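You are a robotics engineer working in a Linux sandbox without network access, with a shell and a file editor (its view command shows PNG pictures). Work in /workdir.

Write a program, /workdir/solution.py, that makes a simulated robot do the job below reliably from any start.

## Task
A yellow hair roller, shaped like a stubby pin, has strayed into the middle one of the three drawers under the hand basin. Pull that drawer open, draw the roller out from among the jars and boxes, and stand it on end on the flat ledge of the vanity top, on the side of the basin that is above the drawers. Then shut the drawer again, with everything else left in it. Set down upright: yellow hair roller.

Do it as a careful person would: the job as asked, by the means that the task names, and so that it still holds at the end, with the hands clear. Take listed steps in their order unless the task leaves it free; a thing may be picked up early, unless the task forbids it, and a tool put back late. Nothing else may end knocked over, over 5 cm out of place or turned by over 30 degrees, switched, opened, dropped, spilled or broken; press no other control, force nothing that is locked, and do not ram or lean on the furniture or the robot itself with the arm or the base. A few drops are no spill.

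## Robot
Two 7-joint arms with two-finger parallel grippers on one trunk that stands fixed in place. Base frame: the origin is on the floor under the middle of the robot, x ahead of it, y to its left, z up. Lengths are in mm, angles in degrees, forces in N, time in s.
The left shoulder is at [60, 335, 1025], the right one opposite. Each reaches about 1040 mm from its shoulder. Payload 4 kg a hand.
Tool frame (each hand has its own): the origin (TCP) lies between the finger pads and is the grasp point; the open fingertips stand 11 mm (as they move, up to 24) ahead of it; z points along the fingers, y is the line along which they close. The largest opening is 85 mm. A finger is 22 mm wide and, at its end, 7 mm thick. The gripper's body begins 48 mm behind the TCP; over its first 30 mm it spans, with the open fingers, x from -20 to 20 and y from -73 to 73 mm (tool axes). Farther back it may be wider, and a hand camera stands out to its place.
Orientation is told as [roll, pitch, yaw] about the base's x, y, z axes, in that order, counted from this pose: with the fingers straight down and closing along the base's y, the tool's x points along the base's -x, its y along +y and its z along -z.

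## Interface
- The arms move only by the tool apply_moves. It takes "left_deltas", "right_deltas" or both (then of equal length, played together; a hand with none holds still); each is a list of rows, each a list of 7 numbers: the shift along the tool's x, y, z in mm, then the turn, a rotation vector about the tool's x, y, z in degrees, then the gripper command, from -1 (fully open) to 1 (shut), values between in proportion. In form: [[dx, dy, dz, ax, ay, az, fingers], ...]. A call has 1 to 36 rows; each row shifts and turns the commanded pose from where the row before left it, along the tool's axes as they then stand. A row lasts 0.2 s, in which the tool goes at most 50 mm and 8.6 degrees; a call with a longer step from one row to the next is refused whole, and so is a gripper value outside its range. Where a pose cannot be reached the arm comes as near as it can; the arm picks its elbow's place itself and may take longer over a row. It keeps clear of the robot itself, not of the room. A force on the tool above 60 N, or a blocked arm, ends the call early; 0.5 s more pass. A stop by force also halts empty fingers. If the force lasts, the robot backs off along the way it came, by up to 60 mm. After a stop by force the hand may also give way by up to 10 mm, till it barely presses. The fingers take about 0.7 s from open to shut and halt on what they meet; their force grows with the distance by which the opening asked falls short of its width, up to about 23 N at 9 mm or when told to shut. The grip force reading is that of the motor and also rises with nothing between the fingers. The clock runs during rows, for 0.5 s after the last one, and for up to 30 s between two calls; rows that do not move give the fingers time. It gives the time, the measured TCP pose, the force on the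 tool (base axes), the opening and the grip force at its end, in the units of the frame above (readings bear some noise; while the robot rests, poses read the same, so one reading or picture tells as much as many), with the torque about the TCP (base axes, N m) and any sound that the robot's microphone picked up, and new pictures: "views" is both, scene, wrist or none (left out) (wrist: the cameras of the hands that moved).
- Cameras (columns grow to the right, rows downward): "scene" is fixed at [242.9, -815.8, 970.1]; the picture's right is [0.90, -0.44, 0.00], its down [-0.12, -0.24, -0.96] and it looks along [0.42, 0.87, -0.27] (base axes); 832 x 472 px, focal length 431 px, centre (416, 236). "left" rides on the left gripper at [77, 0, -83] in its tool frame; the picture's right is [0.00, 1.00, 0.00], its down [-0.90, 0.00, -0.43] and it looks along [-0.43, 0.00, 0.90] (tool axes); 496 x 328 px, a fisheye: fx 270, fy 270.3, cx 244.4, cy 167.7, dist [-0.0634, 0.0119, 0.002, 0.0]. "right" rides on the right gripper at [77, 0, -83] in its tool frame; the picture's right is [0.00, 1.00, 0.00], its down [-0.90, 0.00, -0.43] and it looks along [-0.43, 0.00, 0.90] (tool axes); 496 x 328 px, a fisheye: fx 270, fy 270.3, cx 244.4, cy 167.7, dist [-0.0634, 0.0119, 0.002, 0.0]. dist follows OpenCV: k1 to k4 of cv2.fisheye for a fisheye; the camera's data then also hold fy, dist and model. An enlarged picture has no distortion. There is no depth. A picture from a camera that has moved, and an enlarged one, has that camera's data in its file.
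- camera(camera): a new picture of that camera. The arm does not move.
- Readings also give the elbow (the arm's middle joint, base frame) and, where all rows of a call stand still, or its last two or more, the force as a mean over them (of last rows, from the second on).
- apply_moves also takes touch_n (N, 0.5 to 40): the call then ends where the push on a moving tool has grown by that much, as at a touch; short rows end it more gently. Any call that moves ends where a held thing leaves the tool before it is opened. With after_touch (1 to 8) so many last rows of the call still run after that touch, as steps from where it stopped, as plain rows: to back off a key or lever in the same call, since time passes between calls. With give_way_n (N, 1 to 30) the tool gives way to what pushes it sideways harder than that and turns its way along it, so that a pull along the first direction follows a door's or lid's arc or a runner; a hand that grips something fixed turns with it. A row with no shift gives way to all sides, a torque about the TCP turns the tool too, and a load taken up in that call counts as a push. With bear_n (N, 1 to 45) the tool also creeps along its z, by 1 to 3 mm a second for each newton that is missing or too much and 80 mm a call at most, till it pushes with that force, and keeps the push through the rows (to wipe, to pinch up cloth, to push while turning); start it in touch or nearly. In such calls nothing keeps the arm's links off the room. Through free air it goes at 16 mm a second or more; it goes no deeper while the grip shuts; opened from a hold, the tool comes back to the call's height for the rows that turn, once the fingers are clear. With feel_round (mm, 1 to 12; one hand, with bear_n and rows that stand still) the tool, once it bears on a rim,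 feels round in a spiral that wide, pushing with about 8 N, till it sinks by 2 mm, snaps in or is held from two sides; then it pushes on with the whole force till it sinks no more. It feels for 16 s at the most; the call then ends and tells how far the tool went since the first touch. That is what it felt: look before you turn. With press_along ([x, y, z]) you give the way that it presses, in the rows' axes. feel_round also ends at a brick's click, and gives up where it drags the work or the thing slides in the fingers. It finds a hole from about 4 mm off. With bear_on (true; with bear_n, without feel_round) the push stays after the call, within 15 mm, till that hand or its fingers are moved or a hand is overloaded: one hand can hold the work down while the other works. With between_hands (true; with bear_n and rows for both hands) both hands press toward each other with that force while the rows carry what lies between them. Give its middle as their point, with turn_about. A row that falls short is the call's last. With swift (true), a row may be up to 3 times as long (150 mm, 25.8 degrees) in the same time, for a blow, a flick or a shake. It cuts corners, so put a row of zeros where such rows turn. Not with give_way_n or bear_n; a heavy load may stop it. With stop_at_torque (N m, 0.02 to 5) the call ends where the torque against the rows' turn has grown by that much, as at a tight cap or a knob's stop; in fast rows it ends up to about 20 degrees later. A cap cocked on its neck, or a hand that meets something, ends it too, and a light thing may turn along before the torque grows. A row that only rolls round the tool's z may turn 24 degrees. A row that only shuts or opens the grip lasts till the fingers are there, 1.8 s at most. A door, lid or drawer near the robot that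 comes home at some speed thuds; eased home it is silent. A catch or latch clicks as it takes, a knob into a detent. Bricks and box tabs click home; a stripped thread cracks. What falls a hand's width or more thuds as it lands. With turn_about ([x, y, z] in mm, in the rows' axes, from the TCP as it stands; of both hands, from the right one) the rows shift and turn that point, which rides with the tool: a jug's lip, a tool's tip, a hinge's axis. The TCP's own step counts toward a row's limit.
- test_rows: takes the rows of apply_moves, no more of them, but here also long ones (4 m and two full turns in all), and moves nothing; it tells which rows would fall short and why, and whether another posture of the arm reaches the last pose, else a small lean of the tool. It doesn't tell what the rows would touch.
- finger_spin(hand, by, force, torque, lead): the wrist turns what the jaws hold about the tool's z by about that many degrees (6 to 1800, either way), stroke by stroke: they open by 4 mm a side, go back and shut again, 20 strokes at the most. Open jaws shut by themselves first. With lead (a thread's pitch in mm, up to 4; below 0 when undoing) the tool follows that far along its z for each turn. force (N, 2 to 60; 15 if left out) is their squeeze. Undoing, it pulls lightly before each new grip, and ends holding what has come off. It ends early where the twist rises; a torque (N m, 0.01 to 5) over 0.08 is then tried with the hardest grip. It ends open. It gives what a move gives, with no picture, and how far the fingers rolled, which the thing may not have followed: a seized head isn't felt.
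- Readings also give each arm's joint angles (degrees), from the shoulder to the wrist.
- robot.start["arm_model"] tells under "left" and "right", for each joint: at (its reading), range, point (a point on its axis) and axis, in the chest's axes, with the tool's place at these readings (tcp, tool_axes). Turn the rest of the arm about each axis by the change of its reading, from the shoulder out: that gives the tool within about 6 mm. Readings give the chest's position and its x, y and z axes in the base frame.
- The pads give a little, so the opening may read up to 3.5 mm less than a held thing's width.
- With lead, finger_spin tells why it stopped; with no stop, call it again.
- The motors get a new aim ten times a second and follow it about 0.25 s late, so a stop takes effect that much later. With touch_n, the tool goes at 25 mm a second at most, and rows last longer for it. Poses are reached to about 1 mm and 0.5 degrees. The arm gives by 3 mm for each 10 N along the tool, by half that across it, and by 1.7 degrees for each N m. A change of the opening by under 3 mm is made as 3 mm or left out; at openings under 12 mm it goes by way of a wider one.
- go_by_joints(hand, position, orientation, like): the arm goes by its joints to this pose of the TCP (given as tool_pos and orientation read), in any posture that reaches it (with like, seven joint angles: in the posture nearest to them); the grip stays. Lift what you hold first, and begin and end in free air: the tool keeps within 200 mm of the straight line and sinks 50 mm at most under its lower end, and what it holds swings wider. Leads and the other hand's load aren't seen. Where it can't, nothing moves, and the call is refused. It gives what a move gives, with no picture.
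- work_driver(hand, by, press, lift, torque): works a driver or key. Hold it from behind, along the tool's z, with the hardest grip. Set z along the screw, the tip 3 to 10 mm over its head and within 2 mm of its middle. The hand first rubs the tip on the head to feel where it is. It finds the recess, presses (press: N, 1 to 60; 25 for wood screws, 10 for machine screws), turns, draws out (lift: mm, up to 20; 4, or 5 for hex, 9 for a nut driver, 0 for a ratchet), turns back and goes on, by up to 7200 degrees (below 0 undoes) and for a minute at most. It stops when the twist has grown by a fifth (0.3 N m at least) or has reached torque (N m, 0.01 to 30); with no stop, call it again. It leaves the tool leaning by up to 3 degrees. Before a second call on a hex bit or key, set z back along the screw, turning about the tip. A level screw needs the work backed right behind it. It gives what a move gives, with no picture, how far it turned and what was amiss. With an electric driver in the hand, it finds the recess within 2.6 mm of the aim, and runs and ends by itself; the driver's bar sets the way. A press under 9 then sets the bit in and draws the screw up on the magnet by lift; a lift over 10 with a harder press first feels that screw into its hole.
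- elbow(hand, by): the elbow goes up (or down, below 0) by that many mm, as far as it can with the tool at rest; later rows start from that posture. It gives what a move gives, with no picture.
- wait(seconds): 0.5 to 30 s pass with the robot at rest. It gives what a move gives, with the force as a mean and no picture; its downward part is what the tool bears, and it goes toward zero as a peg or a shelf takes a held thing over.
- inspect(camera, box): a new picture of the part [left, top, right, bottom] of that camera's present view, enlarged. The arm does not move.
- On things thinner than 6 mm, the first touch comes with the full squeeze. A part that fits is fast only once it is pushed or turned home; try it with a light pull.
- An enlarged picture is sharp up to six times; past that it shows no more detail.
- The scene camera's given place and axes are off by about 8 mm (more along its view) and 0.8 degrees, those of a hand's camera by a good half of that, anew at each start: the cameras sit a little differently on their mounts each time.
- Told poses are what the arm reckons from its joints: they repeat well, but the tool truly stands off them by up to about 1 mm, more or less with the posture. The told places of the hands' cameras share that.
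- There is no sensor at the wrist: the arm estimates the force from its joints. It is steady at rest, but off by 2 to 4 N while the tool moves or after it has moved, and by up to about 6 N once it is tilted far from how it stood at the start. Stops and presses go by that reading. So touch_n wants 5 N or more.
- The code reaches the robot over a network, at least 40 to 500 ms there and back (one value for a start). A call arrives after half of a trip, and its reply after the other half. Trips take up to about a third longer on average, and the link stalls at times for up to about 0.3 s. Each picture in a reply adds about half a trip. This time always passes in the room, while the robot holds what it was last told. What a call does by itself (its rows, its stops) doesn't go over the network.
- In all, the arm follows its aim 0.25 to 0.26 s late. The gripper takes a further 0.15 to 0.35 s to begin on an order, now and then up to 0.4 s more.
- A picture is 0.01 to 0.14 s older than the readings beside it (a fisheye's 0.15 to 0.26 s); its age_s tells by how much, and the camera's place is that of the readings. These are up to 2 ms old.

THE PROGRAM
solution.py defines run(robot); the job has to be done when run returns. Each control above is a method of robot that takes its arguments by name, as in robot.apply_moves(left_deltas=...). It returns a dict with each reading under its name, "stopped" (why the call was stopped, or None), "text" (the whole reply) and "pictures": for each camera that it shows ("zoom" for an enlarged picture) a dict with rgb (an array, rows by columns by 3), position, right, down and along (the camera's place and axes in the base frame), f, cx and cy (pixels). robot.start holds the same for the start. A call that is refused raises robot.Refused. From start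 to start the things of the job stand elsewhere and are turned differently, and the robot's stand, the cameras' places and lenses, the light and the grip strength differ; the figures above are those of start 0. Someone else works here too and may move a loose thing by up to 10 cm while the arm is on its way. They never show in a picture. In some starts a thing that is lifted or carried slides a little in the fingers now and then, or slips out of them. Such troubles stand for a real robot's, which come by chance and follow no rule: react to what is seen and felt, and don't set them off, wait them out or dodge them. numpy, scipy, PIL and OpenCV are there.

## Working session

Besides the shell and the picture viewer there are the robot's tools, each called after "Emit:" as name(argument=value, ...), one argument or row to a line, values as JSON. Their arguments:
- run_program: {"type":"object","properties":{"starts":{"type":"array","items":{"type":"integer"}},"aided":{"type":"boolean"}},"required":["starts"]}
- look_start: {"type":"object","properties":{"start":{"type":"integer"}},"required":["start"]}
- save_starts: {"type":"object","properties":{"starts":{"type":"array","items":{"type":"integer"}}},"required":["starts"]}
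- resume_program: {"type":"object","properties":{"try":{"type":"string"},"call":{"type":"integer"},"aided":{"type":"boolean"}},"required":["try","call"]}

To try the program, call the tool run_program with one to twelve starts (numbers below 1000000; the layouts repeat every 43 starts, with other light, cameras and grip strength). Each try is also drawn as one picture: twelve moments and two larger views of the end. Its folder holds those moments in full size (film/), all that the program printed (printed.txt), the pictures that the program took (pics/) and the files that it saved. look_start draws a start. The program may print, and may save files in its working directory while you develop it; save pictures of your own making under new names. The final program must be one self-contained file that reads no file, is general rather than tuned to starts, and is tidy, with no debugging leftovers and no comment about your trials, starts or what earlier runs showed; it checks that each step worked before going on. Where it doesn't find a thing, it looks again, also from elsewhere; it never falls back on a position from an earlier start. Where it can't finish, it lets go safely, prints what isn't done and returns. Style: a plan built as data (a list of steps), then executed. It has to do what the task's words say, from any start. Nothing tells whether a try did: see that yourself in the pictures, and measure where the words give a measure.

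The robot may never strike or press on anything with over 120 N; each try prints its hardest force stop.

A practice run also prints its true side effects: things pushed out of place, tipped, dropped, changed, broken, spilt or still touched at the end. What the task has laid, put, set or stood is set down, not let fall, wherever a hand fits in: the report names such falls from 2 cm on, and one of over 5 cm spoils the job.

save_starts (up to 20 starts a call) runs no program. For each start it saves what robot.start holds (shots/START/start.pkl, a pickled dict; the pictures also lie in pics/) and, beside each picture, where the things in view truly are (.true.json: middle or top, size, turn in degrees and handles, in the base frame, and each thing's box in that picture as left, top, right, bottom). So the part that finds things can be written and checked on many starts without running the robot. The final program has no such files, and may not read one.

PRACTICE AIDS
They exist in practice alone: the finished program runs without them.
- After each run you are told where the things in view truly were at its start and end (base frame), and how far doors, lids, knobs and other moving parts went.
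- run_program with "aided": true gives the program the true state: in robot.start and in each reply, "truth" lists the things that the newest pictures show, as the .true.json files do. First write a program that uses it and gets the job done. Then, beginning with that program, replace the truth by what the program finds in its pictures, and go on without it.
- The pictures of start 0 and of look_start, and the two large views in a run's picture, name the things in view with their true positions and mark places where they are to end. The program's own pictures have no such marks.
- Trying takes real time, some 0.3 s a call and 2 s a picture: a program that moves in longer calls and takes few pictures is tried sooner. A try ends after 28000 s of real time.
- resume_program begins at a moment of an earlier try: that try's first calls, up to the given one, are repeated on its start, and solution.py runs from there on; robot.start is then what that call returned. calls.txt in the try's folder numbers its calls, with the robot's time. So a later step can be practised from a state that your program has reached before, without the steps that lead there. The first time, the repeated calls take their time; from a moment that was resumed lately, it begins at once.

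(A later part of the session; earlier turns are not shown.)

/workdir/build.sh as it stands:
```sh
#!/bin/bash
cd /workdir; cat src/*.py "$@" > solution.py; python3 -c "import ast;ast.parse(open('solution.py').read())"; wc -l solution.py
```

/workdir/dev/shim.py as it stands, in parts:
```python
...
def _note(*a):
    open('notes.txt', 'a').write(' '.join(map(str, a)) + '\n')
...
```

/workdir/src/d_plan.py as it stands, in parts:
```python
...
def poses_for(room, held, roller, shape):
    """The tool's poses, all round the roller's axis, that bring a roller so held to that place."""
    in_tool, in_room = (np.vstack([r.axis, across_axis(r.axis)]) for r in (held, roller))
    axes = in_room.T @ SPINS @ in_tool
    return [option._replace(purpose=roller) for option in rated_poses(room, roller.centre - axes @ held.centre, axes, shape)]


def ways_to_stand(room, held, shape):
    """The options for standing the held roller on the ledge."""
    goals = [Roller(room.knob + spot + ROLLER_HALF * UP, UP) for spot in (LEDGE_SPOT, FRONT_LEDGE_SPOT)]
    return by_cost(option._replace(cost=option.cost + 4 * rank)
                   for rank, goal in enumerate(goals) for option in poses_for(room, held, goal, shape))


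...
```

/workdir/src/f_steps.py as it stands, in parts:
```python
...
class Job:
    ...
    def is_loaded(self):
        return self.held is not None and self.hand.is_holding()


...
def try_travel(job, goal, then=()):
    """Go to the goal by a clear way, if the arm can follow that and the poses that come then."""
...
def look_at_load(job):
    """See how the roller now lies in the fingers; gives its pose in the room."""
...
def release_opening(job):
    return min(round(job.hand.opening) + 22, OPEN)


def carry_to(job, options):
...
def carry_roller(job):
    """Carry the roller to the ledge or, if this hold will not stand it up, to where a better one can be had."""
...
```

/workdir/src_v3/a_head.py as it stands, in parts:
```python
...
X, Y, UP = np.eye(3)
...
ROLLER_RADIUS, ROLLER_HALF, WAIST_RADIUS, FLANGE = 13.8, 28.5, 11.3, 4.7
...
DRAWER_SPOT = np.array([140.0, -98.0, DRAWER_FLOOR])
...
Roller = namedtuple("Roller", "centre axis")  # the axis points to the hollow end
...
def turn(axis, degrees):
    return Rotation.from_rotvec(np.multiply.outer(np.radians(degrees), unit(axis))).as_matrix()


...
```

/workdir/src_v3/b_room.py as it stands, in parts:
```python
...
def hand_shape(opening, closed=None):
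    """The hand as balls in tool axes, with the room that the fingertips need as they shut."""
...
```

```bash
cd /workdir; cat src/f_steps*
```

```text
# ---------------------------------------------------------------- the job

PARKED, ALOFT = np.array([[400.0, -420.0, 1030.0], [570.0, 20.0, 980.0]])
# Poses from which the drawer fronts are seen, and a posture that keeps the elbow clear of the trunk.
SURVEYS = [([420, 60, 760], [0, -25, 0]), ([400, 160, 720], [0, -30, -10]), ([400, -40, 720], [0, -30, 10])]
SURVEY_POSTURE = [15, 45, -25, 120, 130, 25, 40]
KNOB_OPENING, KNOB_GRIP = 56.0, np.array([-2.0, 0.0, 2.0])
LIFT = 35 * UP

# Where the roller may be: a zone, and the hand's places and orientations for looking there, all from the knob.
Area = namedtuple("Area", "zone looks views_wanted")
IN_DRAWER = Area([[40, -160, DRAWER_FLOOR], [340, 160, 30]],
                 [([150, -60, 250], [0, 0, 0]), ([170, 70, 230], [0, 0, 0]), ([190, -60, 230], [0, 25, 90]),
                  ([130, 40, 230], [0, 10, 90]), ([110, -90, 250], [0, 15, 150])], 3)
ON_TOP = Area([[0, -215, TOP - 130], [430, 560, TOP + 60]],
              [([60, -100, TOP + 150], [0, 35, 150]), ([0, -20, TOP + 120], [0, 55, 150]),
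               ([120, 120, TOP + 150], [0, 35, 180]), ([60, 60, TOP + 130], [0, 50, 190])], 2)


class Job:
    """What is known so far."""

    def __init__(self, robot):
        self.robot, self.hand = robot, Hand(robot, "left")
        self.room = None
        self.knob = None  # where the middle drawer's knob was last
        self.roller = None  # where the roller was last seen
        self.held = None  # the roller in tool axes, while it is in the hand
        self.goal = None  # where it is being carried
        self.failed_grips = []  # poses of the tool
        self.rests = []  # how the roller has been put down for a new grip
        self.on_knob = False

    def is_loaded(self):
        return self.held is not None and self.hand.is_holding()


def hand_with_load(job):
    shape = hand_shape(round(job.hand.opening))
    if job.held is None:
        return shape
    line = job.held.centre + np.linspace(-1, 1, 5)[:, None] * (ROLLER_HALF - 9) * job.held.axis
    return np.vstack([shape, balls(line, ROLLER_RADIUS)])


def try_travel(job, goal, then=()):
    """Go to the goal by a clear way, if the arm can follow that and the poses that come then."""
    for way in clear_ways(job.room, job.hand.pose, goal, hand_with_load(job))[:3]:
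        if job.hand.can_follow([*way, *then], job.room):
            job.hand.move(*way, step=40 if job.held is None else 28)
            return True
    return False


def clear_the_way(job):
    other = Hand(job.robot, "right")
    other.move(Pose(PARKED, other.pose.axes))


def find_drawer(job):
    for place, orientation in SURVEYS:
        job.hand.go_by_joints(place, orientation, SURVEY_POSTURE)
        job.knob = find_knob_column(job.hand.look())
        if job.knob is not None:
            return
    raise Trouble("the drawers' knobs are not in sight")


def face_drawers(job):
    """Go before the drawers, where there is room to swing the elbow out."""
    (place, orientation), now = SURVEYS[0], job.hand.pose
    free_air = [Pose(np.array(place, float), tool_axes(*orientation)), Pose(ALOFT, tool_axes(*orientation)), Pose(ALOFT, now.axes)]
    if job.room and not any(try_travel(job, pose) for pose in free_air):
        raise Trouble("there is no way back to the drawers")
    job.hand.go_by_joints(place, orientation, SURVEY_POSTURE)


def poses_before_knob(knob):
    """A far and a near pose for looking at the knob. Close to the trunk, the hand comes more from above."""
    far_pitch, near_pitch = np.interp(knob[0], [450, 600], [-20, -35]), np.interp(knob[0], [360, 460], [-22, -38])
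    return (Pose(np.r_[max(knob[0] - 145, 350), knob[1], knob[2] + 190], tool_axes(0, far_pitch, 0)),
            Pose(knob + [-12, 0, 55], tool_axes(0, near_pitch, 0)))


def look_at_knob(job, within):
    hand = job.hand
    hand.fingers(OPEN)
    if hand.camera_offset is None:
        hand.camera_offset = camera_offset(hand.look(), *hand.pose, hand.opening)
    view = hand.look()
    knob = find_knob(view, job.knob, within)
    if knob is not None:
        knob = find_knob(hand.zoom(view, view.project(knob), 70), knob, 10)
    if knob is None:
        raise Trouble("the knob is not in sight")
    job.knob = knob


def take_knob(job):
    hand = job.hand
    let_go(job)
    if hand.elbow_is_in():
        face_drawers(job)
    hand.move(poses_before_knob(job.knob)[0])
    look_at_knob(job, 60)
    hand.move(poses_before_knob(job.knob)[1])
    look_at_knob(job, 24)
    job.room = job.room or Room(job.knob)
    pitch = np.interp(job.room.open_knob[0], [360, 410], [-30, -37])  # leaves room for the wrist at the pull's end
    hand.fingers(KNOB_OPENING)
    job.on_knob = True
    hand.move(Pose(job.knob + KNOB_GRIP, tool_axes(0, pitch, 0)), step=15)
    hand.fingers(0)
    if not 24 < hand.opening < 37:
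        raise Trouble("the fingers missed the knob")
    if hand.elbow_is_in():
        raise Trouble("the elbow is in the way")


def slide_drawer(job, x, **options):
    """Move the gripped knob toward this x."""
    hand = job.hand
    try:
        hand.push(shifted(hand.pose, (x - job.knob[0]) * X), **options)
    finally:
        job.knob = np.r_[(hand.pose.place - KNOB_GRIP)[:2], KNOB_HEIGHT]
    if hand.opening < 22:
        raise Trouble("the knob slipped out of the fingers")


def leave_knob(job):
    job.hand.fingers(KNOB_OPENING)
    job.hand.move(poses_before_knob(job.knob)[1], step=20)
    job.on_knob = False


def pull_drawer(job):
    end = job.room.open_knob[0]
    slide_drawer(job, end + 6, step=15, give_way_n=5)
    slide_drawer(job, end - 12, step=3, touch_n=10)
    job.room = Room(np.r_[job.room.knob[0], job.knob[1:]])
    leave_knob(job)
    look_at_knob(job, 40)
    if abs(job.knob[0] - end) > 9:
        raise Trouble("the drawer is not fully open")
    job.hand.move(poses_before_knob(job.knob)[0])


def search(job, area, origin):
    """Look over the area; gives the views and the sightings of the roller."""
    views, sightings = [], []
    for place, orientation in area.looks:
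        if len(sightings) == area.views_wanted:
            break
        if job.hand.elbow_is_in():
            face_drawers(job)
        if try_travel(job, Pose(origin + place, tool_axes(*orientation))):
            job.hand.fingers(OPEN)
            views.append(job.hand.look())
            sightings += filter(None, [job.hand.sight_roller(views[-1], origin + np.array(area.zone))])
    return views, sightings


def find_roller(job):
    let_go(job)
    room = job.room
    areas = [(IN_DRAWER, room.open_knob), (ON_TOP, room.knob)]
    for area, origin in areas if job.hand.pose.place[0] < room.knob[0] - 30 else areas[::-1]:
        views, sightings = search(job, area, origin)
        if area is IN_DRAWER and views:
            room.contents = find_contents(views, room)
        if len(sightings) > 1:
            job.roller, misfit = locate_roller(room, sightings)
            if misfit > FAIR_FIT:
                raise Trouble("the views of the roller do not agree")
            return
    raise Trouble("the roller is not in sight")


def sight_near(job, place):
    sighting = job.hand.sight_roller(job.hand.look(), [place - 35, place + 35])
    if sighting is None:
        raise Trouble("the roller is not where it was")
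    return sighting


def open_spot(job, place):
    """The spot where the hand has the most room, at the level of this place: on the ledge or in the drawer."""
    room = job.room
    return room.knob + LEDGE_SPOT if place[2] > room.knob[2] + 200 else room.open_knob + DRAWER_SPOT


def nudge_roller(job):
    """Press the shut fingertips lightly on the roller and draw it a little toward the open."""
    hand, (centre, axis) = job.hand, job.roller
    drag = 36 * unit((open_spot(job, centre) - centre) * [1, 1, 0])
    top = centre + UP / max(np.hypot(*axis[:2]) / ROLLER_RADIUS, abs(axis[2]) / ROLLER_HALF)
    aside = 18 * np.sign(axis @ drag) * axis * (abs(axis[2]) < 0.5)
    hand.fingers(0)
    for _, pose, _ in ways_to_press(job.room, [top - 2 * unit(drag), top + aside]):
        stroke = [shifted(pose, 30 * UP), pose, swung(pose, drag)]
        if is_clear(job.room, stroke, hand_shape(0)) and try_travel(job, stroke[0], then=stroke[1:]):
            hand.push(shifted(pose, -8 * UP), step=3, touch_n=6)
            hand.wipe(swung(hand.pose, drag), force=7)
            hand.move(shifted(hand.pose, 45 * UP), step=15)
            return


def hover_over_roller(job):
    """Bring the hand before the roller, ready for the best grip that the arm can reach."""
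    grips = (Option(cost, pose, hold) for cost, pose, hold in ways_to_grip(job.room, job.roller)
             if is_clear(job.room, [backed_off(pose), pose, shifted(pose, LIFT)], hand_shape(hold.opening)))
    for _, pose, hold in varied(grips, job.failed_grips):
        job.hand.fingers(hold.opening)
        if try_travel(job, backed_off(pose), then=[pose, shifted(pose, LIFT)]):
            return hold, pose
    nudge_roller(job)
    raise Trouble("there was no room for the fingers round the roller")


def grasp_roller(job):
    hand = job.hand
    for _ in range(3):
        hold, pose = hover_over_roller(job)
        before = job.roller
        job.roller, misfit = fit_roller([sight_near(job, before.centre)], before, *freedoms(before), stiffness=0.1)
        shift = job.roller.centre - before.centre
        if misfit > FAIR_FIT or np.linalg.norm(shift) > 12:
            raise Trouble("the roller has moved")
        if np.linalg.norm(shift) < 2.5 and angle_between(before.axis, job.roller.axis) < 5:
            break
    pose = shifted(pose, shift)
    job.failed_grips.append(pose)  # till it has proved good
    hand.move(backed_off(pose, 55))
    hand.push(pose, step=4, touch_n=8)
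    if hand.miss(pose) < 4:
        hand.fingers(0)
    if not hand.is_holding() or abs(hand.opening + 1 - hold.width) > 4:
        hand.fingers(hold.opening)
        hand.move(backed_off(hand.pose), step=15)
        raise Trouble("the fingers did not get round the roller")
    job.held = hold.after
    hand.move(shifted(hand.pose, LIFT), step=15)
    look_at_load(job)
    if length_between_pads(job.held) < 12:
        raise Trouble("the roller hangs at the fingertips")
    job.failed_grips.pop()


def look_at_load(job):
    """See how the roller now lies in the fingers; gives its pose in the room."""
    if not job.is_loaded():
        raise Trouble("the hand is empty")
    place, axes = pose = job.hand.pose
    sighting = clear_of_pads(sight_near(job, place + axes @ job.held.centre), pose, job.hand.opening)
    roller, misfit = locate_in_hand(sighting, pose, job.held)
    if misfit > FAIR_FIT:
        raise Trouble("the roller sits askew in the fingers")
    roller = with_hollow_ahead(roller, [sighting])
    job.held = Roller(axes.T @ (roller.centre - place), axes.T @ roller.axis)
    return roller


def release_opening(job):
    return min(round(job.hand.opening) + 22, OPEN)


def carry_to(job, options):
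    shape = hand_shape(release_opening(job))
    for _, pose, goal in varied(o for o in options if is_clear(job.room, [o.pose, shifted(o.pose, 2 * LIFT)], shape)):
        if try_travel(job, shifted(pose, LIFT), then=[pose, shifted(pose, 2 * LIFT)]):
            job.goal = goal
            return True
    return False


def carry_roller(job):
    """Carry the roller to the ledge or, if this hold will not stand it up, to where a better one can be had."""
    room = job.room
    if not job.is_loaded():
        raise Trouble("the hand is empty")
    shape = hand_shape(release_opening(job), job.hand.opening)
    if carry_to(job, ways_to_stand(room, job.held, shape)):
        return
    if carry_to(job, ways_to_regrip(room, job.held, shape, open_spot(job, job.hand.pose.place), job.rests[-3:])):
        job.rests.append(job.goal)
        return
    job.failed_grips.append(shifted(job.hand.pose, -LIFT))
    raise Trouble("there is no way to carry the roller")


def set_down(job):
    """Lower the roller till it is felt to rest at the height where it should, then let go."""
    hand = job.hand
    for _ in range(3):
        roller = look_at_load(job)
        if angle_between(roller.axis, job.goal.axis) > 10:
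            raise Trouble("the roller has turned in the fingers")
        resting = shifted(hand.pose, (job.goal.centre - roller.centre) * UP)
        if not hand.push(shifted(resting, -12 * UP), step=3, touch_n=6):
            raise Trouble("the roller met nothing to rest on")
        if hand.pose.place[2] < resting.place[2] + 5:
            break
    release_roller(job)


def release_roller(job):
    job.hand.fingers(release_opening(job))
    job.held = None
    job.hand.move(shifted(job.hand.pose, 2 * LIFT), step=15)


def check_roller(job):
    place = job.roller.centre - ROLLER_HALF * UP - job.room.knob
    if angle_between(job.roller.axis, UP) > 8 or box_distance(place, *LEDGE) > 0:
        raise Trouble("the roller does not stand on the ledge yet")


def push_drawer(job):
    home = job.room.knob[0]
    slide_drawer(job, max(home - 22, job.knob[0]), step=15, give_way_n=5)
    for _ in range(2):  # the first push may end at the catch
        slide_drawer(job, home + 12, step=1.5, touch_n=12)
    leave_knob(job)
    look_at_knob(job, 40)
    if job.knob[0] < home - 4:
        raise Trouble("the drawer is not shut")


def withdraw(job):
    job.hand.move(poses_before_knob(job.knob)[0])


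def let_go(job):
    """Leave the hand empty and free, with whatever it held at rest."""
    hand = job.hand
    if job.on_knob:
        leave_knob(job)
    elif job.is_loaded():
        hand.push(Pose(np.r_[hand.pose.place[:2], job.room.knob[2] + DRAWER_FLOOR], hand.pose.axes), step=5, touch_n=7)
        release_roller(job)
    job.held = None


# Each step checks its own result. On trouble the plan goes on from the step named, as long as tries are left.
Step = namedtuple("Step", "name action on_trouble tries")
PLAN = [
    Step("move the right hand aside", clear_the_way, "move the right hand aside", 3),
    Step("find the middle drawer", find_drawer, "find the middle drawer", 3),
    Step("take its knob", take_knob, "take its knob", 5),
    Step("pull the drawer open", pull_drawer, "take its knob", 5),
    Step("find the roller", find_roller, "find the roller", 12),
    Step("grasp the roller", grasp_roller, "find the roller", 40),
    Step("carry it to the ledge", carry_roller, "find the roller", 40),
    Step("set it down", set_down, "carry it to the ledge", 20),
    Step("look at it again", find_roller, "look at it again", 12),
    Step("check that it stands", check_roller, "grasp the roller", 30),
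    Step("return to the drawer", face_drawers, "return to the drawer", 3),
    Step("take the knob again", take_knob, "take the knob again", 5),
    Step("push the drawer shut", push_drawer, "take the knob again", 5),
    Step("withdraw the hand", withdraw, "withdraw the hand", 3),
]


def attempt(name, action, job):
    try:
        action(job)
        return True
    except (Trouble, job.robot.Refused) as trouble:
        print(f"Could not {name}: {trouble}.")
        return False


def run(robot):
    job, names = Job(robot), [step.name for step in PLAN]
    failures, index = dict.fromkeys(names, 0), 0
    while index < len(PLAN):
        step = PLAN[index]
        if attempt(step.name, step.action, job):
            index += 1
            continue
        failures[step.name] += 1
        index = names.index(step.on_trouble)
        if failures[step.name] == step.tries:
            attempt("let go", let_go, job)
            print("Not done:", "; ".join(names[index:]))
            return
    print("The roller stands on the ledge and the drawer is shut.")
```

```bash
cd /workdir; cat dev/shim.py dev/drops.py dev/brief.sh dev/sub.py; cat dev/harness.py
```

```text
# ======== development shim
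import time as _time, json as _json
np.set_printoptions(precision=1, suppress=True, linewidth=200)
_truth = {}
def _note(*a):
    open('notes.txt', 'a').write(' '.join(map(str, a)) + '\n')
class _Spy:
    def __init__(s, robot): s._r = robot; s.start = robot.start; s.Refused = robot.Refused; s._see(robot.start); s.n = 0
    def _see(s, r):
        for t in r.get('truth') or []: _truth[t['name']] = t
    def __getattr__(s, name):
        def call(**kw):
            r = getattr(s._r, name)(**kw); s._see(r); s.n += 1
            if name in ('apply_moves', 'go_by_joints'):
                odd = [l for l in r['text'].split('\n') if any(w in l for w in ('reach', 'heard', 'leant'))]
                _note('   ', s.n, name[:5], len(kw.get('left_deltas', [])), 't', r['clock'], r['left_tool_pos'], r['left_orientation'], 'F', r['left_force'], 'w', r['left_width'], 'J', np.round(r['left_joint angles']).astype(int), r['stopped'] or '', *odd)
            if name == 'test_rows' and 'short' in r['text']: _note('   ', s.n, 'test', r['text'][:90].replace('\n', ' '))
            return r
        return call
def _rs(r): return 'c%s a%s' % (r.centre, np.round(r.axis * 100).astype(int))
def _tr():
    t = _truth.get('yellow hair roller'); return t and (t['centre'], 'tilt', t['tilt'], 'yaw', t['yaw'])
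def _wrap(name, show):
    f = globals()[name]
    def g(*a, **k):
        t = _time.process_time(); r = f(*a, **k); _note('  ', name, show(r, *a), 'cpu %.1f' % (_time.process_time() - t)); return r
    globals()[name] = g
_wrap('locate_roller', lambda r, room, s: (_rs(r[0]), 'rel', (r[0].centre - room.open_knob).round().tolist(), 'misfit %.2f' % r[1], len(s), 'TRUE', _tr()))
_wrap('look_at_load', lambda r, job: (_rs(r), 'held', _rs(job.held), 'TRUE', _tr()))
_wrap('look_at_knob', lambda r, job, w: (job.knob, job.hand.camera_offset, 'TRUE', _truth.get('vanity second drawer', {}).get('handles')))
_wrap('find_contents', lambda r, v, room: [(b - room.open_knob)[:, :2].T.ravel().astype(int).tolist() for b in r])
_wrap('hover_over_roller', lambda r, job: ('hold', _rs(r[0].before), 'open %.0f cost %.1f' % (r[0].opening, r[0].cost), 'clear', job.room.clearance(r[1].place[None], r[1].axes[None], hand_shape(r[0].opening, r[0].width))))
_wrap('locate_in_hand', lambda r, s, p, h: ('misfit %.2f' % r[1], r[0] and _rs(r[0]), 'TRUE', _tr()))
_wrap('nudge_roller', lambda r, job: '')
_fit = fit_roller
def fit_roller(s, g, *a, **k):
    r = _fit(s, g, *a, **k)
    if k.get('stiffness') and abs(a[0][0][0]) == 1: _note('   fit', _rs(r[0]), 'shift', r[0].centre - g.centre, 'misfit %.2f' % r[1], 'TRUE', _tr())
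    return r
_attempt = attempt
def attempt(name, action, job):
    def act(job):
        try: action(job)
        except Exception as e: _note('FAILED', name, ':', str(e)[:90]); raise
    _note('STEP', name); return _attempt(name, act, job)
_run = run
def run(robot): _run(_Spy(robot))
_wrap('carry_to', lambda r, job, o: (r, len(o), r and (_rs(job.goal), 'lean', np.round(lean_and_heading(job.hand.pose.axes)[0] * 57.3), 'head %.0f' % lean_and_heading(job.hand.pose.axes)[1])))


# ======== development: after the first long carries, go back over the drawer and drop the roller
import random as _random
_DROPS = [NDROPS]; _RANGE = RANGE
_move = Hand.move
def _dropping_move(hand, *way, step=40.0):
    start = hand.pose
    _move(hand, *way, step=step)
    if step == 28 and way[-1].place[2] > 780 and start.place[2] < 600 and _DROPS[0] > 0:
        _DROPS[0] -= 1
        poses = subdivide([start, *way], 28, 7)[::-1]
        rnd = _random.Random(int(hand.reading['clock'] * 10))
        ok = [i for i, p in enumerate(poses) if _RANGE[0] < p.place[2] < _RANGE[1] and i > 0]
        hand.push(*poses[1:rnd.choice(ok) + 1], step=30)
        _note('DROP at', hand.pose.place)
        hand.fingers(hand.opening + 7); hand.fingers(0)
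        raise Trouble('dropped on purpose')
Hand.move = _dropping_move
#!/bin/bash
# brief.sh run... : the notes without plain moves
for r in "$@"; do echo "== $r"; grep -v -E '^STEP|look_at_knob|find_contents|look_at_load| test |   fit |carry_to \(False, 0|locate_in_hand \(.misfit 0.[0-3]|dropped on purpose|does not stand on the ledge yet|nudge_roller' /workdir/runs/$r/notes.txt | awk '!/ apply | go_by / || /reach|leant|limit|blocked/' | sed "s/array//g; s/'//g; s/cpu.*//; s/, tilt,/ t/; s/, yaw,/ y/; s/F \[[^]]*\]//; s/(left hand): //; s/; the comm.*//; s/\.[0-9]\b//g; s/  */ /g; s/hover_over_roller (hold,/hold/; s/locate_roller (c\[[^]]*\]/loc/; s/, TRUE.* t \([0-9]*\) y.*/ t\1/; s/carry_to (True, [0-9]*, (/to /; s/misfit //; s/there was no room.*/NUDGE/; s/, lean, (\([^)]*\))/ \1/" | cut -c1-${W:-150}; done
def sub(f,a,b):
    f='/workdir/src/'+f if '/' not in f else f
    s=open(f).read(); assert s.count(a)==1,(f,a,s.count(a)); open(f,'w').write(s.replace(a,b))
"""Offline: kinematic robot, perfect sight; counts what recovery from a lying roller takes."""
import common; from follow import *
from fmap import room_of, fits
from multiprocessing import Pool
G=common.__dict__; S0=pickle.load(open('/workdir/shots/14/start.pkl','rb'))
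def links(q):
    Pt=jac(q)[3]; return np.vstack([np.linspace(Pt[1],Pt[3],8)[3:],np.linspace(Pt[3],Pt[5],9)])
class Fake:
    class Refused(Exception): pass
    def __init__(s,room):
        s.room=room; s.q=np.array([27,46,-32,124,96,40,43.]); s.w=85.; s.hold=0; s.minclear=999; s.start=dict(S0,**s.read()); s.ntest=0
    def read(s,stopped=None):
        p,R,_,Pt=jac(s.q)
        return {'left_tool_pos':p,'left_orientation':Rotation.from_matrix(R@np.diag([-1.,1,-1])).as_euler('xyz',degrees=True),'left_width':s.w,'left_joint angles':s.q,'stopped':stopped,'text':'','left_elbow':Pt[3]}
    def run(s,rows):
        p,R,_,_=jac(s.q); q=s.q; out=[]
        for r in rows:
            p=p+R@r[:3]; R=R@Rotation.from_rotvec(r[3:6],degrees=True).as_matrix()
            qs=follow(q,[Pose(p,R)],step=20,swing=4)
            if len(qs): q=qs[-1]
            out.append(q)
            if np.linalg.norm(jac(q)[0]-p)>3 or np.any(q<K.rng[:,0]) or np.any(q>K.rng[:,1]): return out,False
        return out,True
    def test_rows(s,left_deltas):
        s.ntest+=1; return {'text':'' if s.run(np.array(left_deltas))[1] else 'fall short'}
    def apply_moves(s,left_deltas,**o):
        qs,ok=s.run(np.array(left_deltas)); s.q=qs[-1]; g=left_deltas[-1][6]; s.w=max((1-g)*42.5,s.hold)
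        for q in qs:
            c=s.room.distance(links(q)).min()-46
            if c<s.minclear: s.minclear,s.worst=c,q.round()
        return s.read()
    def go_by_joints(s,**k):
        s.q=np.array([27,46,-32,124,96,40,43.]); return s.read()
def one(seed):
    rg=np.random.default_rng(seed); k=[(698,107),(648,57),(748,57),(698,57),(648,7),(698,7),(648,107)][seed%7]
    room=room_of(k)
    while True:
        r=Roller(room.open_knob+[np.clip(rg.normal(140,45),62,280),rg.uniform(-138,-64),-81+13.8],turn(UP,rg.uniform(0,360))@X)
        if fits(room,r): break
    robot=Fake(room); job=Job(robot); job.room=room; job.roller=r; hand=job.hand; log=''; t=time.time()
    head='%d %s %s yaw %d '%(seed,k,(r.centre-room.open_knob)[:2].astype(int),np.degrees(np.arctan2(r.axis[1],r.axis[0])))
    def look(job):
        p,A=job.hand.pose; return Roller(p+A@job.held.centre,A@job.held.axis)
    G['look_at_load']=look
    def wipe(g,force): job.roller=Roller(job.roller.centre+(g.place-hand.pose.place)*0.5,job.roller.axis); hand.move(g)
    hand.wipe=wipe
    for n in range(10):
        try:
            robot.hold=0
            for place,o in IN_DRAWER.looks[:3]:
                if hand.elbow_is_in(): face_drawers(job)
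                try_travel(job,Pose(room.open_knob+place,tool_axes(*o))); hand.fingers(OPEN)
            before=job.roller; robot.hold=0
            hold,pose=hover_over_roller(job)
            hand.move(pose); job.held=hold.after; robot.hold=hold.width; hand.fingers(0); hand.move(shifted(pose,LIFT))
            log+=' g%d'%angle_between(hold.after.axis,-UP)+('e' if hold.width>40 else '')
            carry_roller(job); hand.move(shifted(hand.pose,-LIFT)); job.roller=job.goal
            log+='>%s(lean %d head %d)'%('UP' if job.goal.centre[2]>700 else 'st',angle_between(hand.pose.axes[:,2],-UP),lean_and_heading(hand.pose.axes)[1])
            release_roller(job)
            if job.goal.centre[2]>700: log+=' OK'; break
        except Trouble as e:
            job.held=None; s=str(e)
            log+=(' nudge' if job.roller is not before else ' STUCK') if 'no room' in s else ' ['+s[:22]+']'
            if 'STUCK' in log: break
    return head+log+' | clear %d %s tests %d cpu %d'%(robot.minclear,robot.worst.astype(int) if robot.minclear<25 else '',robot.ntest,time.time()-t)
if __name__=='__main__':
    with Pool(2) as p:
        for l in p.imap(one,eval(sys.argv[1])): print(l,flush=True)
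```

```bash
cd /workdir; W=170 dev/brief.sh 023_start6 023_start17 | head -150
```

```text
== 023_start6
 loc a[ 0 0 100], rel, [132, -137, -52], 0.22, 3 t0
 hold c[-1 0. 20] a[ 71 0 -71], open 48 cost 6, clear, ([4])) 
DROP at [551 8 780]
 loc a[-55 83 0], rel, [123, -72, -67], 0.36, 3 t90
 hold c[-5 2 17] a[-90 37 -24], open 62 cost 23, clear, ([4.])) 
DROP at [536 33 493]
 loc a[-22 98 0], rel, [125, -80, -67], 0.30, 3 t90
 hold c[ 5 -1 17] a[ 95 -19 -25], open 56 cost 15, clear, ([13])) 
FAILED carry it to the ledge : stopped in row 4 the held thing left the tool
 loc a[ -6 100 0], rel, [156, -77, -67], 0.33, 3 t90
 hold c[-1 0. 19] a[ 97 0 -26], open 48 cost 6, clear, ([8])) 
DROP at [563 36 467]
 loc a[ 1 100 0], rel, [154, -80, -67], 0.38, 3 t90
 hold c[-1 0. 19] a[ 97 0 -26], open 48 cost 6, clear, ([10])) 
 hold c[-1 0. 19] a[ 97 0 -26], open 48 cost 6, clear, ([9])) 
FAILED carry it to the ledge : stopped in row 11 the held thing left the tool
 loc a[ 1 100 0], rel, [208, -104, -67], 0.28, 3 t90
 hold c[-1 0. 19] a[ 97 0 -26], open 48 cost 6, clear, ([8])) 
DROP at [596 10 519]
 loc a[ 5 100 0], rel, [223, -108, -67], 0.32, 3 t90
 hold c[-1 0. 19] a[ 97 0 -26], open 48 cost 6, clear, ([8])) 
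 to c[805 -22. 808] a[ 0 0 100] [ 0., -74., 0.], head 180)) 
FAILED look at it again : it found no way there; nothing moved
 loc a[ 0 0 100], rel, [398, -127, 438], 0.19, 2 t0
== 023_start17
 loc a[ 0 0 100], rel, [106, -95, -52], 0.20, 3 t0
 hold c[-1. 0. 16] a[ 50 0 -87], open 48 cost 2, clear, ([14])) 
DROP at [499 -89 703]
 loc a[82 57 0], rel, [183, -69, -67], 0.36, 3 t90
FAILED grasp the roller : NUDGE
 loc a[83 56 0], rel, [162, -87, -67], 0.33, 3 t90
 hold c[-2. 0. 19.] a[100 0 0], open 48 cost 6, clear, ([3])) 
 locate_in_hand (0.42, c[517 -80 336] a[83 55 0] t90
DROP at [520 -77 520]
 loc a[87 49 0], rel, [190, -124, -67], 0.40, 3 t90
 hold c[-15 -6 19. ] a[93 37 0], open 50 cost 29, clear, ([1])) 
FAILED grasp the roller : the fingers did not get round the roller
 loc a[66 75 0], rel, [198, -120, -67], 0.34, 3 t90
 hold c[-1 -0 19] a[ 90 37 -24], open 50 cost 25, clear, ([3])) 
DROP at [519. -95 519]
 loc a[35 94 0], rel, [197, -119, -67], 0.32, 3 t90
 hold c[-1 0. 19] a[ 97 0 -26], open 48 cost 6, clear, ([8])) 
DROP at [500. -91 575]
 loc a[44 90 0], rel, [152, -109, -67], 0.33, 3 t90
 hold c[-1 0. 19] a[ 97 0 -26], open 48 cost 6, clear, ([8])) 
 to c[ 752 -120 808] a[ 0 0 100] [-10., -74., 0.], head 172)) 
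 loc a[ 0 0 100], rel, [395, -127, 438], 0.20, 2 t0
```

```bash
cd /workdir; grep -n -B14 -A3 "held thing left" runs/023_start6/notes.txt | cut -c1-230 | head -90; ls runs/023_start6 runs/023_start6/pics | head -40
```

```text
75-   find_contents [[59, 121, -43, 46], [131, 196, -46, 43], [200, 268, -49, 43], [59, 130, 53, 136], [140, 214, 56, 139]] cpu 0.0
76-   locate_roller ('c[537.3  26.2 303.8] a[-22  98   0]', 'rel', [125.0, -80.0, -67.0], 'misfit 0.30', 3, 'TRUE', ([536.0, 28.0, 303.0], 'tilt', 90, 'yaw', 12.0)) cpu 0.8
77-STEP grasp the roller
78-    92 apply 1 t 134.1 [602.2, 45.0, 601.9] [-0.1, 25.0, 89.8] F [-0.1, -0.7, 1.6] w 56.5 J [  6  75 -19  76 -15  26  93] 
79-    94 apply 34 t 142.0 [545.5, 45.7, 389.2] [-4.6, -15.9, -87.4] F [-1.4, 1.3, 2.9] w 56.5 J [ 31  98  19  60 -69  37 -64] 
80-   hover_over_roller ('hold', 'c[ 5.7 -1.1 17.5] a[ 95 -19 -25]', 'open 56 cost 15.8', 'clear', array([13.4])) cpu 1.6
81-   fit c[536.7  26.5 303.8] a[-21  98   0] shift [-0.6  0.3  0. ] misfit 0.35 TRUE ([536.0, 28.0, 303.0], 'tilt', 90, 'yaw', 12.0)
82-    97 apply 1 t 143.3 [543.2, 40.2, 373.7] [-4.5, -15.9, -87.3] F [-0.3, -0.3, 3.7] w 56.5 J [ 31 100  19  57 -69  37 -65] 
83-    98 apply 14 t 146.8 [539.1, 26.1, 322.9] [-4.6, -15.8, -86.9] F [-0.9, -0.8, 3.9] w 56.5 J [ 32 108  20  46 -68  37 -72] 
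84-    99 apply 1 t 148.3 [539.5, 26.3, 322.7] [-4.6, -15.8, -87.0] F [-1.5, -0.8, 4.2] w 26.5 J [ 32 108  21  46 -68  38 -72] 
85-    100 apply 3 t 149.7 [539.3, 25.9, 357.9] [-4.7, -15.8, -87.0] F [0.6, 0.6, 5.8] w 26.5 J [ 33 103  20  54 -70  37 -68] 
86-   locate_in_hand ('misfit 0.14', 'c[537.8  25.2 338.6] a[ -3 100  -1]', 'TRUE', ([537.0, 27.0, 338.0], 'tilt', 90, 'yaw', 2.0)) cpu 0.0
87-   look_at_load ('c[537.8  25.2 338.6] a[ -3 100  -1]', 'held', 'c[ 4.6 -0.  18.8] a[ 96   0 -27]', 'TRUE', ([537.0, 27.0, 338.0], 'tilt', 90, 'yaw', 2.0)) cpu 0.1
88-STEP carry it to the ledge
89:    104 apply 34 t 152.1 [538.8, 25.8, 460.3] [-4.7, -15.8, -87.0] F [0.0, 0.1, 1.2] w 0.0 J [ 34  88  18  70 -68  37 -65] stopped in row 4 (left hand): the held thing left the tool; the commanded pose is now the measured one
90:FAILED carry it to the ledge : stopped in row 4 (left hand): the held thing left the tool; the commanded pose is now the 
91-STEP find the roller
92-    106 apply 36 t 160.3 [441.2, 53.7, 706.0] [-17.0, -10.5, 50.9] F [-0.6, 1.1, 2.2] w 0.0 J [ 55  49  17 120  14  -4  71] 
93-    107 apply 8 t 162.5 [420.0, 60.7, 759.4] [-0.1, -25.0, 0.2] F [0.7, -0.5, 3.6] w 0.0 J [ 71  44  30 126  36  -2  92] 
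--
128-    152 apply 1 t 236.4 [604.2, 45.9, 600.6] [0.1, 24.8, 90.2] F [1.2, 0.7, 2.1] w 48.1 J [ -6  82 -43  75  38  30  55] 
129-    154 apply 34 t 244.3 [567.0, 52.2, 390.4] [0.0, -15.2, -90.4] F [-2.8, 1.3, 3.5] w 48.1 J [ 20  97  -2  60 -34  22 -77] 
130-   hover_over_roller ('hold', 'c[-1.9  0.  19.5] a[ 97   0 -26]', 'open 48 cost 6.8', 'clear', array([10.1])) cpu 1.0
131-   fit c[564.1  27.2 303.8] a[  1 100   0] shift [-2.4  0.9  0. ] misfit 0.39 TRUE ([563.0, 28.0, 303.0], 'tilt', 90, 'yaw', 179.0)
132-    158 apply 1 t 246.8 [564.2, 52.2, 390.6] [0.3, -14.8, -91.0] F [-0.4, 0.5, 2.8] w 48.1 J [ 20  96  -2  60 -34  21 -77] 
133-   hover_over_roller ('hold', 'c[-1.9  0.  19.5] a[ 97   0 -26]', 'open 48 cost 6.8', 'clear', array([9.5])) cpu 1.0
134-   fit c[563.8  26.7 303.8] a[  1 100   0] shift [-0.3 -0.5  0. ] misfit 0.38 TRUE ([563.0, 28.0, 303.0], 'tilt', 90, 'yaw', 179.0)
135-    161 apply 1 t 248.2 [563.6, 47.2, 375.1] [-0.4, -15.0, -90.3] F [-0.9, 1.1, 2.7] w 48.1 J [ 21  99  -1  57 -34  23 -79] 
136-    162 apply 14 t 251.7 [562.7, 33.7, 321.7] [-0.1, -15.1, -90.9] F [0.8, 0.9, 3.3] w 48.1 J [ 23 108   1  44 -35  26 -82] 
137-    163 apply 1 t 253.1 [563.6, 33.2, 322.0] [-0.1, -15.2, -90.9] F [0.1, -1.6, 3.1] w 26.0 J [ 23 108   1  44 -35  26 -82] 
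138-    164 apply 3 t 254.4 [563.2, 33.3, 356.9] [-0.1, -15.1, -90.9] F [-0.1, 1.0, 2.3] w 26.0 J [ 23 102   0  52 -35  24 -80] 
139-   locate_in_hand ('misfit 0.13', 'c[563.1  26.2 338.4] a[  2 100   0]', 'TRUE', ([562.0, 27.0, 338.0], 'tilt', 90, 'yaw', 179.0)) cpu 0.0
140-   look_at_load ('c[563.1  26.2 338.4] a[  2 100   0]', 'held', 'c[-2.  -0.  19.7] a[ 96   0 -26]', 'TRUE', ([562.0, 27.0, 338.0], 'tilt', 90, 'yaw', 179.0)) cpu 0.1
141-STEP carry it to the ledge
142:    168 apply 31 t 258.1 [551.8, 8.0, 611.6] [12.9, -10.1, -104.1] F [-0.3, -0.2, 4.4] w 0.0 J [ 29  66  -2  91 -30   9 -78] stopped in row 11 (left hand): the held thing left the tool; the commanded pose is now the measured o
143:FAILED carry it to the ledge : stopped in row 11 (left hand): the held thing left the tool; the commanded pose is now the
144-STEP find the roller
145-    170 apply 36 t 266.2 [561.9, 41.9, 620.5] [-1.6, -0.5, 25.3] F [-0.1, -0.5, 3.5] w 0.0 J [ 10  75 -39  76  55  46  89] 
146-    171 apply 4 t 267.7 [562.2, 46.9, 620.0] [-0.3, 0.2, 0.1] F [-1.6, -1.5, 4.7] w 0.0 J [  8  77 -43  74  58  51 114] 
runs/023_start6:
calls.txt
film
film.png
notes.txt
pics
printed.txt
solution.py

runs/023_start6/pics:
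000_left.json
000_left.png
000_right.json
000_right.png
000_scene.json
000_scene.png
004_left.json
004_left.png
006_left.json
006_left.png
007_left.json
007_left.png
008_zoom.json
008_zoom.png
011_left.json
011_left.png
012_zoom.json
012_zoom.png
023_left.json
023_left.png
024_zoom.json
024_zoom.png
029_left.json
029_left.png
030_zoom.json
030_zoom.png
034_left.json
034_left.png
035_zoom.json
035_zoom.png
```

```bash
cd /workdir; for r in runs/0{09,18,21,22,23}_*; do n=$(grep -c "held thing left" $r/notes.txt 2>/dev/null); echo -n "$(basename $r):$n "; done; echo; W=170 dev/brief.sh 023_start11 023_start15 | head -150
```

```text
009_start10: 009_start11: 009_start12: 009_start13: 009_start2: 009_start3: 009_start4: 009_start5: 009_start6: 009_start7: 009_start8: 009_start9: 018_start11:0 018_start14:2 018_start15:0 018_start16:2 018_start17:0 018_start18:0 018_start19:10 018_start20:0 018_start21:0 018_start22:4 018_start23:0 018_start6:0 021_start14:0 021_start16:0 021_start19:0 021_start22:2 022_start0:0 022_start1:2 022_start2:4 022_start3:0 023_start11:8 023_start15:10 023_start17:0 023_start6:4 
== 023_start11
 loc a[ 0 0 100], rel, [128, -101, -52], 0.22, 3 t0
 hold c[-1. 0. 13] a[ 50 0 -87], open 48 cost 1, clear, ([14])) 
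FAILED carry it to the ledge : stopped in row 21 the held thing left the tool
 loc a[ 0 -60 80], rel, [142, -123, -53], 0.28, 3 t36
 hold c[-1 0. 15] a[ 93 0 -37], open 48 cost 5, clear, ([13])) 
DROP at [553. -7 444]
 loc a[ 0 -63 78], rel, [142, -123, -52], 0.23, 3 t39
 hold c[-1 0. 15] a[ 93 0 -37], open 48 cost 5, clear, ([13])) 
DROP at [550 8 631]
 loc a[ 7 -100 0], rel, [150, -118, -67], 0.31, 3 t90
 hold c[ 5 0. 22. ] a[87 0 50], open 48 cost 8, clear, ([13])) 
 to c[551 9 303] a[ 0 -100 0] [-30., -0., 0.], head 90)) 
 loc a[ 0 -100 0], rel, [142, -98, -67], 0.31, 3 t90
 hold c[16 0. 14] a[-97 0 26], open 48 cost 11, clear, ([10])) 
DROP at [551 9 631]
 loc a[72 69 0], rel, [161, -88, -67], 0.32, 3 t90
 hold c[-2. 0. 19.] a[100 0 0], open 48 cost 6, clear, ([5])) 
FAILED carry it to the ledge : stopped in row 4 the held thing left the tool
 loc a[68 73 0], rel, [160, -88, -67], 0.31, 3 t90
 hold c[-2. 0. 19.] a[100 0 0], open 48 cost 6, clear, ([5])) 
FAILED grasp the roller : stopped in row 3 the held thing left the tool
FAILED find the roller : stopped in row 1 the held thing left the tool
 loc a[71 70 0], rel, [179, -105, -67], 0.33, 3 t90
 hold c[-2. 0. 19.] a[100 0 0], open 36 cost 9, clear, ([9])) 
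 to c[771 -17 808] a[ 0 0 100] [ 12., -89., 0.], head 7)) 
 locate_in_hand (0.48, c[774. -19 847] a[ -2 0 100] t0
 loc a[ 0 0 100], rel, [359, -126, 438], 0.19, 2 t0
== 023_start15
 loc a[ 0 0 100], rel, [116, -119, -52], 0.26, 3 t0
 hold c[-6. 0. 20.] a[ 60 0 -80], open 48 cost 4, clear, ([4])) 
DROP at [599 -42. 626]
 loc a[73 69 0], rel, [186, -80, -67], 0.36, 3 t90
FAILED grasp the roller : NUDGE
 loc a[75 66 0], rel, [167, -95, -67], 0.36, 3 t90
 hold c[ 6. 0. 19.] a[100 0 0], open 36 cost 11, clear, ([4])) 
DROP at [599 -40 591]
 loc a[82 57 0], rel, [164, -106, -67], 0.37, 3 t90
 hold c[-2. 0. 19.] a[100 0 0], open 36 cost 9, clear, ([5])) 
DROP at [600 -40 576]
 loc a[84 55 0], rel, [149, -104, -67], 0.36, 3 t90
 hold c[-2. 0. 19.] a[100 0 0], open 36 cost 9, clear, ([4])) 
DROP at [600 -40 683]
 loc a[89 46 0], rel, [158, -106, -67], 0.38, 3 t90
 hold c[-2. -0 19. ] a[98 19 0], open 42 cost 17, clear, ([5.])) 
 hold c[-2. -0 19. ] a[98 19 0], open 42 cost 17, clear, ([5])) 
FAILED grasp the roller : stopped in row 3 the held thing left the tool
 loc a[80 60 0], rel, [158, -106, -67], 0.35, 3 t90
 hold c[ 0. 0. 19.] a[ 0 -100 0], open 77 cost 7, clear, ([5])) 
 to c[599 -40 303] a[87 50 0] [-20., -11., 0.], head 120)) 
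 loc a[86 51 0], rel, [142, -97, -67], 0.36, 3 t90
 hold c[ 6. 0. 19.] a[100 0 0], open 36 cost 11, clear, ([1])) 
FAILED carry it to the ledge : stopped in row 14 the held thing left the tool
 loc a[95 32 0], rel, [121, -87, -67], 0.39, 3 t90
 hold c[-2. 0. 19.] a[100 0 0], open 48 cost 6, clear, ([3])) 
FAILED grasp the roller : stopped in row 3 the held thing left the tool
 loc a[95 32 0], rel, [123, -86, -67], 0.40, 3 t90
 hold c[-17. 0. 19.] a[100 0 0], open 36 cost 14, clear, ([2])) 
FAILED carry it to the ledge : stopped in row 11 the held thing left the tool
 loc a[100 2 0], rel, [151, -134, -67], 0.46, 3 t90
FAILED grasp the roller : NUDGE
 loc a[100 3 0], rel, [150, -126, -67], 0.46, 3 t90
FAILED grasp the roller : NUDGE
 loc a[100 3 0], rel, [149, -117, -67], 0.47, 3 t90
FAILED grasp the roller : NUDGE
 loc a[100 4 0], rel, [139, -106, -67], 0.34, 3 t90
 hold c[ 0. 0. 19.] a[ 0 -100 0], open 77 cost 7, clear, ([17.])) 
 to c[599 -40 303] a[100 0 0] [-30., -0., 0.], head 90)) 
 loc a[100 0 0], rel, [143, -96, -67], 0.35, 3 t90
 hold c[ 0. 0. 19.] a[ 0 -100 0], open 77 cost 7, clear, ([15])) 
FAILED grasp the roller : the roller hangs at the fingertips
 loc a[100 1 0], rel, [142, -95, -67], 0.36, 3 t90
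 hold c[ 0. 0. 19.] a[ 0 100 0], open 77 cost 7, clear, ([17])) 
 hold c[ 0. 0. 19.] a[ 0 100 0], open 77 cost 7, clear, ([20])) 
FAILED carry it to the ledge : stopped in row 22 the held thing left the tool
 loc a[ -8 -100 0], rel, [121, -117, -67], 0.32, 3 t90
 hold c[ 5 0. 22. ] a[87 0 50], open 48 cost 8, clear, ([6])) 
 to c[599 -40 303] a[ 0 -100 0] [-31., -7., 0.], head 88)) 
 loc a[ 0 -100 0], rel, [142, -97, -67], 0.34, 3 t90
 hold c[16 0. 14] a[-97 0 26], open 48 cost 11, clear, ([8])) 
 hold c[16 0. 14] a[-97 0 26], open 48 cost 11, clear, ([8])) 
 to c[819 -67 808] a[ 0 0 100] [ 28., -101., 0.], head 15)) 
 locate_in_hand (0.58, c[821 -65 845] a[ 0 0 100] t0
FAILED set it down : the roller sits askew in the fingers
 to c[819 -67 808] a[ 0 0 100] [ -0., -105., 0.], head 0)) 
 locate_in_hand (0.45, c[819 -68 843] a[ 1 0 100] t0
 loc a[ 0 0 100], rel, [359, -125, 438], 0.27, 2 t0
```

```bash
cd /workdir; cat > dev/lay.py <<'EOF'


# ======== development: carry up and back, then lay the roller down gently, a few times
import random as _random
_LAYS = [NLAYS]
def _laying_carry(job):
    if _LAYS[0] <= 0 or not job.is_loaded():
        return carry_roller(job)
    room = job.room
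    shape = hand_shape(release_opening(job), job.hand.opening)
    start = job.hand.pose
    if start.place[2] < 600 and _LAYS[0] < NLAYS and carry_to(job, ways_to_stand(room, job.held, shape)):
        look_at_load(job)
        _note('UP OK')
        if not try_travel(job, start): _note('no way back'); return
        look_at_load(job)
        _note('BACK OK')
    _LAYS[0] -= 1
    rnd = _random.Random(int(job.hand.reading['clock'] * 10))
    yaws = list(range(0, 360, 15)); rnd.shuffle(yaws)
    for yaw in yaws:
        goal = Roller(room.open_knob + DRAWER_SPOT + ROLLER_RADIUS * UP, turn(UP, yaw) @ X)
        if carry_to(job, poses_for(room, job.held, goal, shape)):
            return
    return carry_roller(job)
PLAN = [s._replace(action=_laying_carry) if s.action is carry_roller else s for s in PLAN]
EOF
cat > buildlay.sh <<'EOF'
#!/bin/bash
cd /workdir; sed "s/NLAYS/$1/g" dev/lay.py > /tmp/lay.py; ./build.sh dev/shim.py /tmp/lay.py
EOF
chmod +x buildlay.sh; ./buildlay.sh 4
```

```text
1227 solution.py
```

Emit:
run_program(
  starts=[6,15,17,20],
  aided=true,
)

```text
start 6: the program ran to its end; ended at 119 s after 87 calls; force stops 0; side effects: none; picture: runs/024_start6/film.png
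truly, at the start (base frame, mm): vanity second drawer middle [863.0, 107.0, 344.0], slid to 0.0 (shut 0.0, open 288.0); vanity top top [931.0, -23.0, 780.0], turned -90.0 degrees
truly, at the end (base frame, mm): vanity second drawer middle [863.0, 107.0, 344.0], slid to 0.0 (shut 0.0, open 288.0); yellow hair roller middle [815.0, -32.0, 808.0], turned 113.0 degrees; vanity top top [931.0, -23.0, 780.0], turned -90.0 degrees; vanity top drawer middle [852.0, 107.0, 541.0], slid to 0.0 (shut 0.0, open 288.0); rose soap middle [914.0, 207.0, 510.0], turned -89.0 degrees; vanity door middle [732.0, 459.0, 372.0], turned to 0.0 degrees (shut 0.0, open 92.0)
truly, parts that move: vanity second drawer slides from 0 (shut) to 288 (open) mm: 0 at the start, 0 to 288 on the way, 0 at the end; vanity top drawer slides from 0 (shut) to 288 (open) mm: 0 at the start, 0 to 0 on the way, 0 at the end; vanity door turns from 0 (shut) to 92 (open) degrees: 0 at the start, 0 to 0 on the way, 0 at the end; vanity lowest drawer slides from 0 (shut) to 288 (open) mm: 0 at the start, 0 to 0 on the way, 0 at the end; basin mixer lever turns from 0 (shut) to 26 (open) degrees: -0 at the start, -0 to -0 on the way, -0 at the end
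The roller stands on the ledge and the drawer is shut.

start 15: the program ran to its end; ended at 139 s after 81 calls; force stops 0; side effects: none; picture: runs/024_start15/film.png
truly, at the start (base frame, mm): vanity second drawer middle [913.0, 57.0, 344.0], slid to 0.0 (shut 0.0, open 288.0); vanity top top [981.0, -73.0, 780.0], turned -90.0 degrees
truly, at the end (base frame, mm): vanity second drawer middle [913.0, 57.0, 344.0], slid to 0.0 (shut 0.0, open 288.0); yellow hair roller middle [852.0, -72.0, 808.0], turned -143.0 degrees; vanity top top [981.0, -73.0, 780.0], turned -90.0 degrees; vanity top drawer middle [902.0, 57.0, 541.0], slid to 0.0 (shut 0.0, open 288.0); vanity door middle [782.0, 409.0, 372.0], turned to 0.0 degrees (shut 0.0, open 92.0)
truly, parts that move: vanity second drawer slides from 0 (shut) to 288 (open) mm: 0 at the start, 0 to 288 on the way, 0 at the end; vanity top drawer slides from 0 (shut) to 288 (open) mm: 0 at the start, 0 to 0 on the way, 0 at the end; vanity door turns from 0 (shut) to 92 (open) degrees: 0 at the start, 0 to 0 on the way, 0 at the end; vanity lowest drawer slides from 0 (shut) to 288 (open) mm: 0 at the start, 0 to 0 on the way, 0 at the end; basin mixer lever turns from 0 (shut) to 26 (open) degrees: -0 at the start, -0 to -0 on the way, -0 at the end
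The roller stands on the ledge and the drawer is shut.

start 17: the program ran to its end; ended at 126 s after 81 calls; force stops 0; side effects: none; picture: runs/024_start17/film.png
truly, at the start (base frame, mm): vanity second drawer middle [813.0, 7.0, 344.0], slid to 0.0 (shut 0.0, open 288.0); vanity top top [881.0, -123.0, 780.0], turned -90.0 degrees
truly, at the end (base frame, mm): vanity second drawer middle [813.0, 7.0, 344.0], slid to 0.0 (shut 0.0, open 288.0); yellow hair roller middle [754.0, -121.0, 808.0], turned -21.0 degrees; vanity top top [881.0, -123.0, 780.0], turned -90.0 degrees; vanity top drawer middle [802.0, 7.0, 541.0], slid to 0.0 (shut 0.0, open 288.0); vanity door middle [682.0, 359.0, 372.0], turned to 0.0 degrees (shut 0.0, open 92.0)
truly, parts that move: vanity second drawer slides from 0 (shut) to 288 (open) mm: 0 at the start, 0 to 288 on the way, 0 at the end; vanity top drawer slides from 0 (shut) to 288 (open) mm: 0 at the start, 0 to 0 on the way, 0 at the end; vanity door turns from 0 (shut) to 92 (open) degrees: 0 at the start, 0 to 0 on the way, 0 at the end; vanity lowest drawer slides from 0 (shut) to 288 (open) mm: 0 at the start, 0 to 0 on the way, 0 at the end; basin mixer lever turns from 0 (shut) to 26 (open) degrees: -0 at the start, -0 to -0 on the way, -0 at the end
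The roller stands on the ledge and the drawer is shut.

start 20: the program ran to its end; ended at 117 s after 81 calls; force stops 0; side effects: none; picture: runs/024_start20/film.png
truly, at the start (base frame, mm): vanity second drawer middle [863.0, 57.0, 344.0], slid to 0.0 (shut 0.0, open 288.0); vanity top top [931.0, -73.0, 780.0], turned -90.0 degrees
truly, at the end (base frame, mm): vanity second drawer middle [863.0, 57.0, 344.0], slid to 0.0 (shut 0.0, open 288.0); yellow hair roller middle [802.0, -70.0, 808.0], turned 129.0 degrees; vanity top top [931.0, -73.0, 780.0], turned -90.0 degrees; vanity top drawer middle [852.0, 57.0, 541.0], slid to 0.0 (shut 0.0, open 288.0); rose soap middle [914.0, 157.0, 510.0], turned -89.0 degrees; vanity door middle [732.0, 409.0, 372.0], turned to 0.0 degrees (shut 0.0, open 92.0)
truly, parts that move: vanity second drawer slides from 0 (shut) to 288 (open) mm: 0 at the start, 0 to 288 on the way, 0 at the end; vanity top drawer slides from 0 (shut) to 288 (open) mm: 0 at the start, 0 to 0 on the way, 0 at the end; vanity door turns from 0 (shut) to 92 (open) degrees: 0 at the start, 0 to 0 on the way, 0 at the end; vanity lowest drawer slides from 0 (shut) to 288 (open) mm: 0 at the start, 0 to 0 on the way, 0 at the end; basin mixer lever turns from 0 (shut) to 26 (open) degrees: -0 at the start, -0 to -0 on the way, -0 at the end
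The roller stands on the ledge and the drawer is shut.
```

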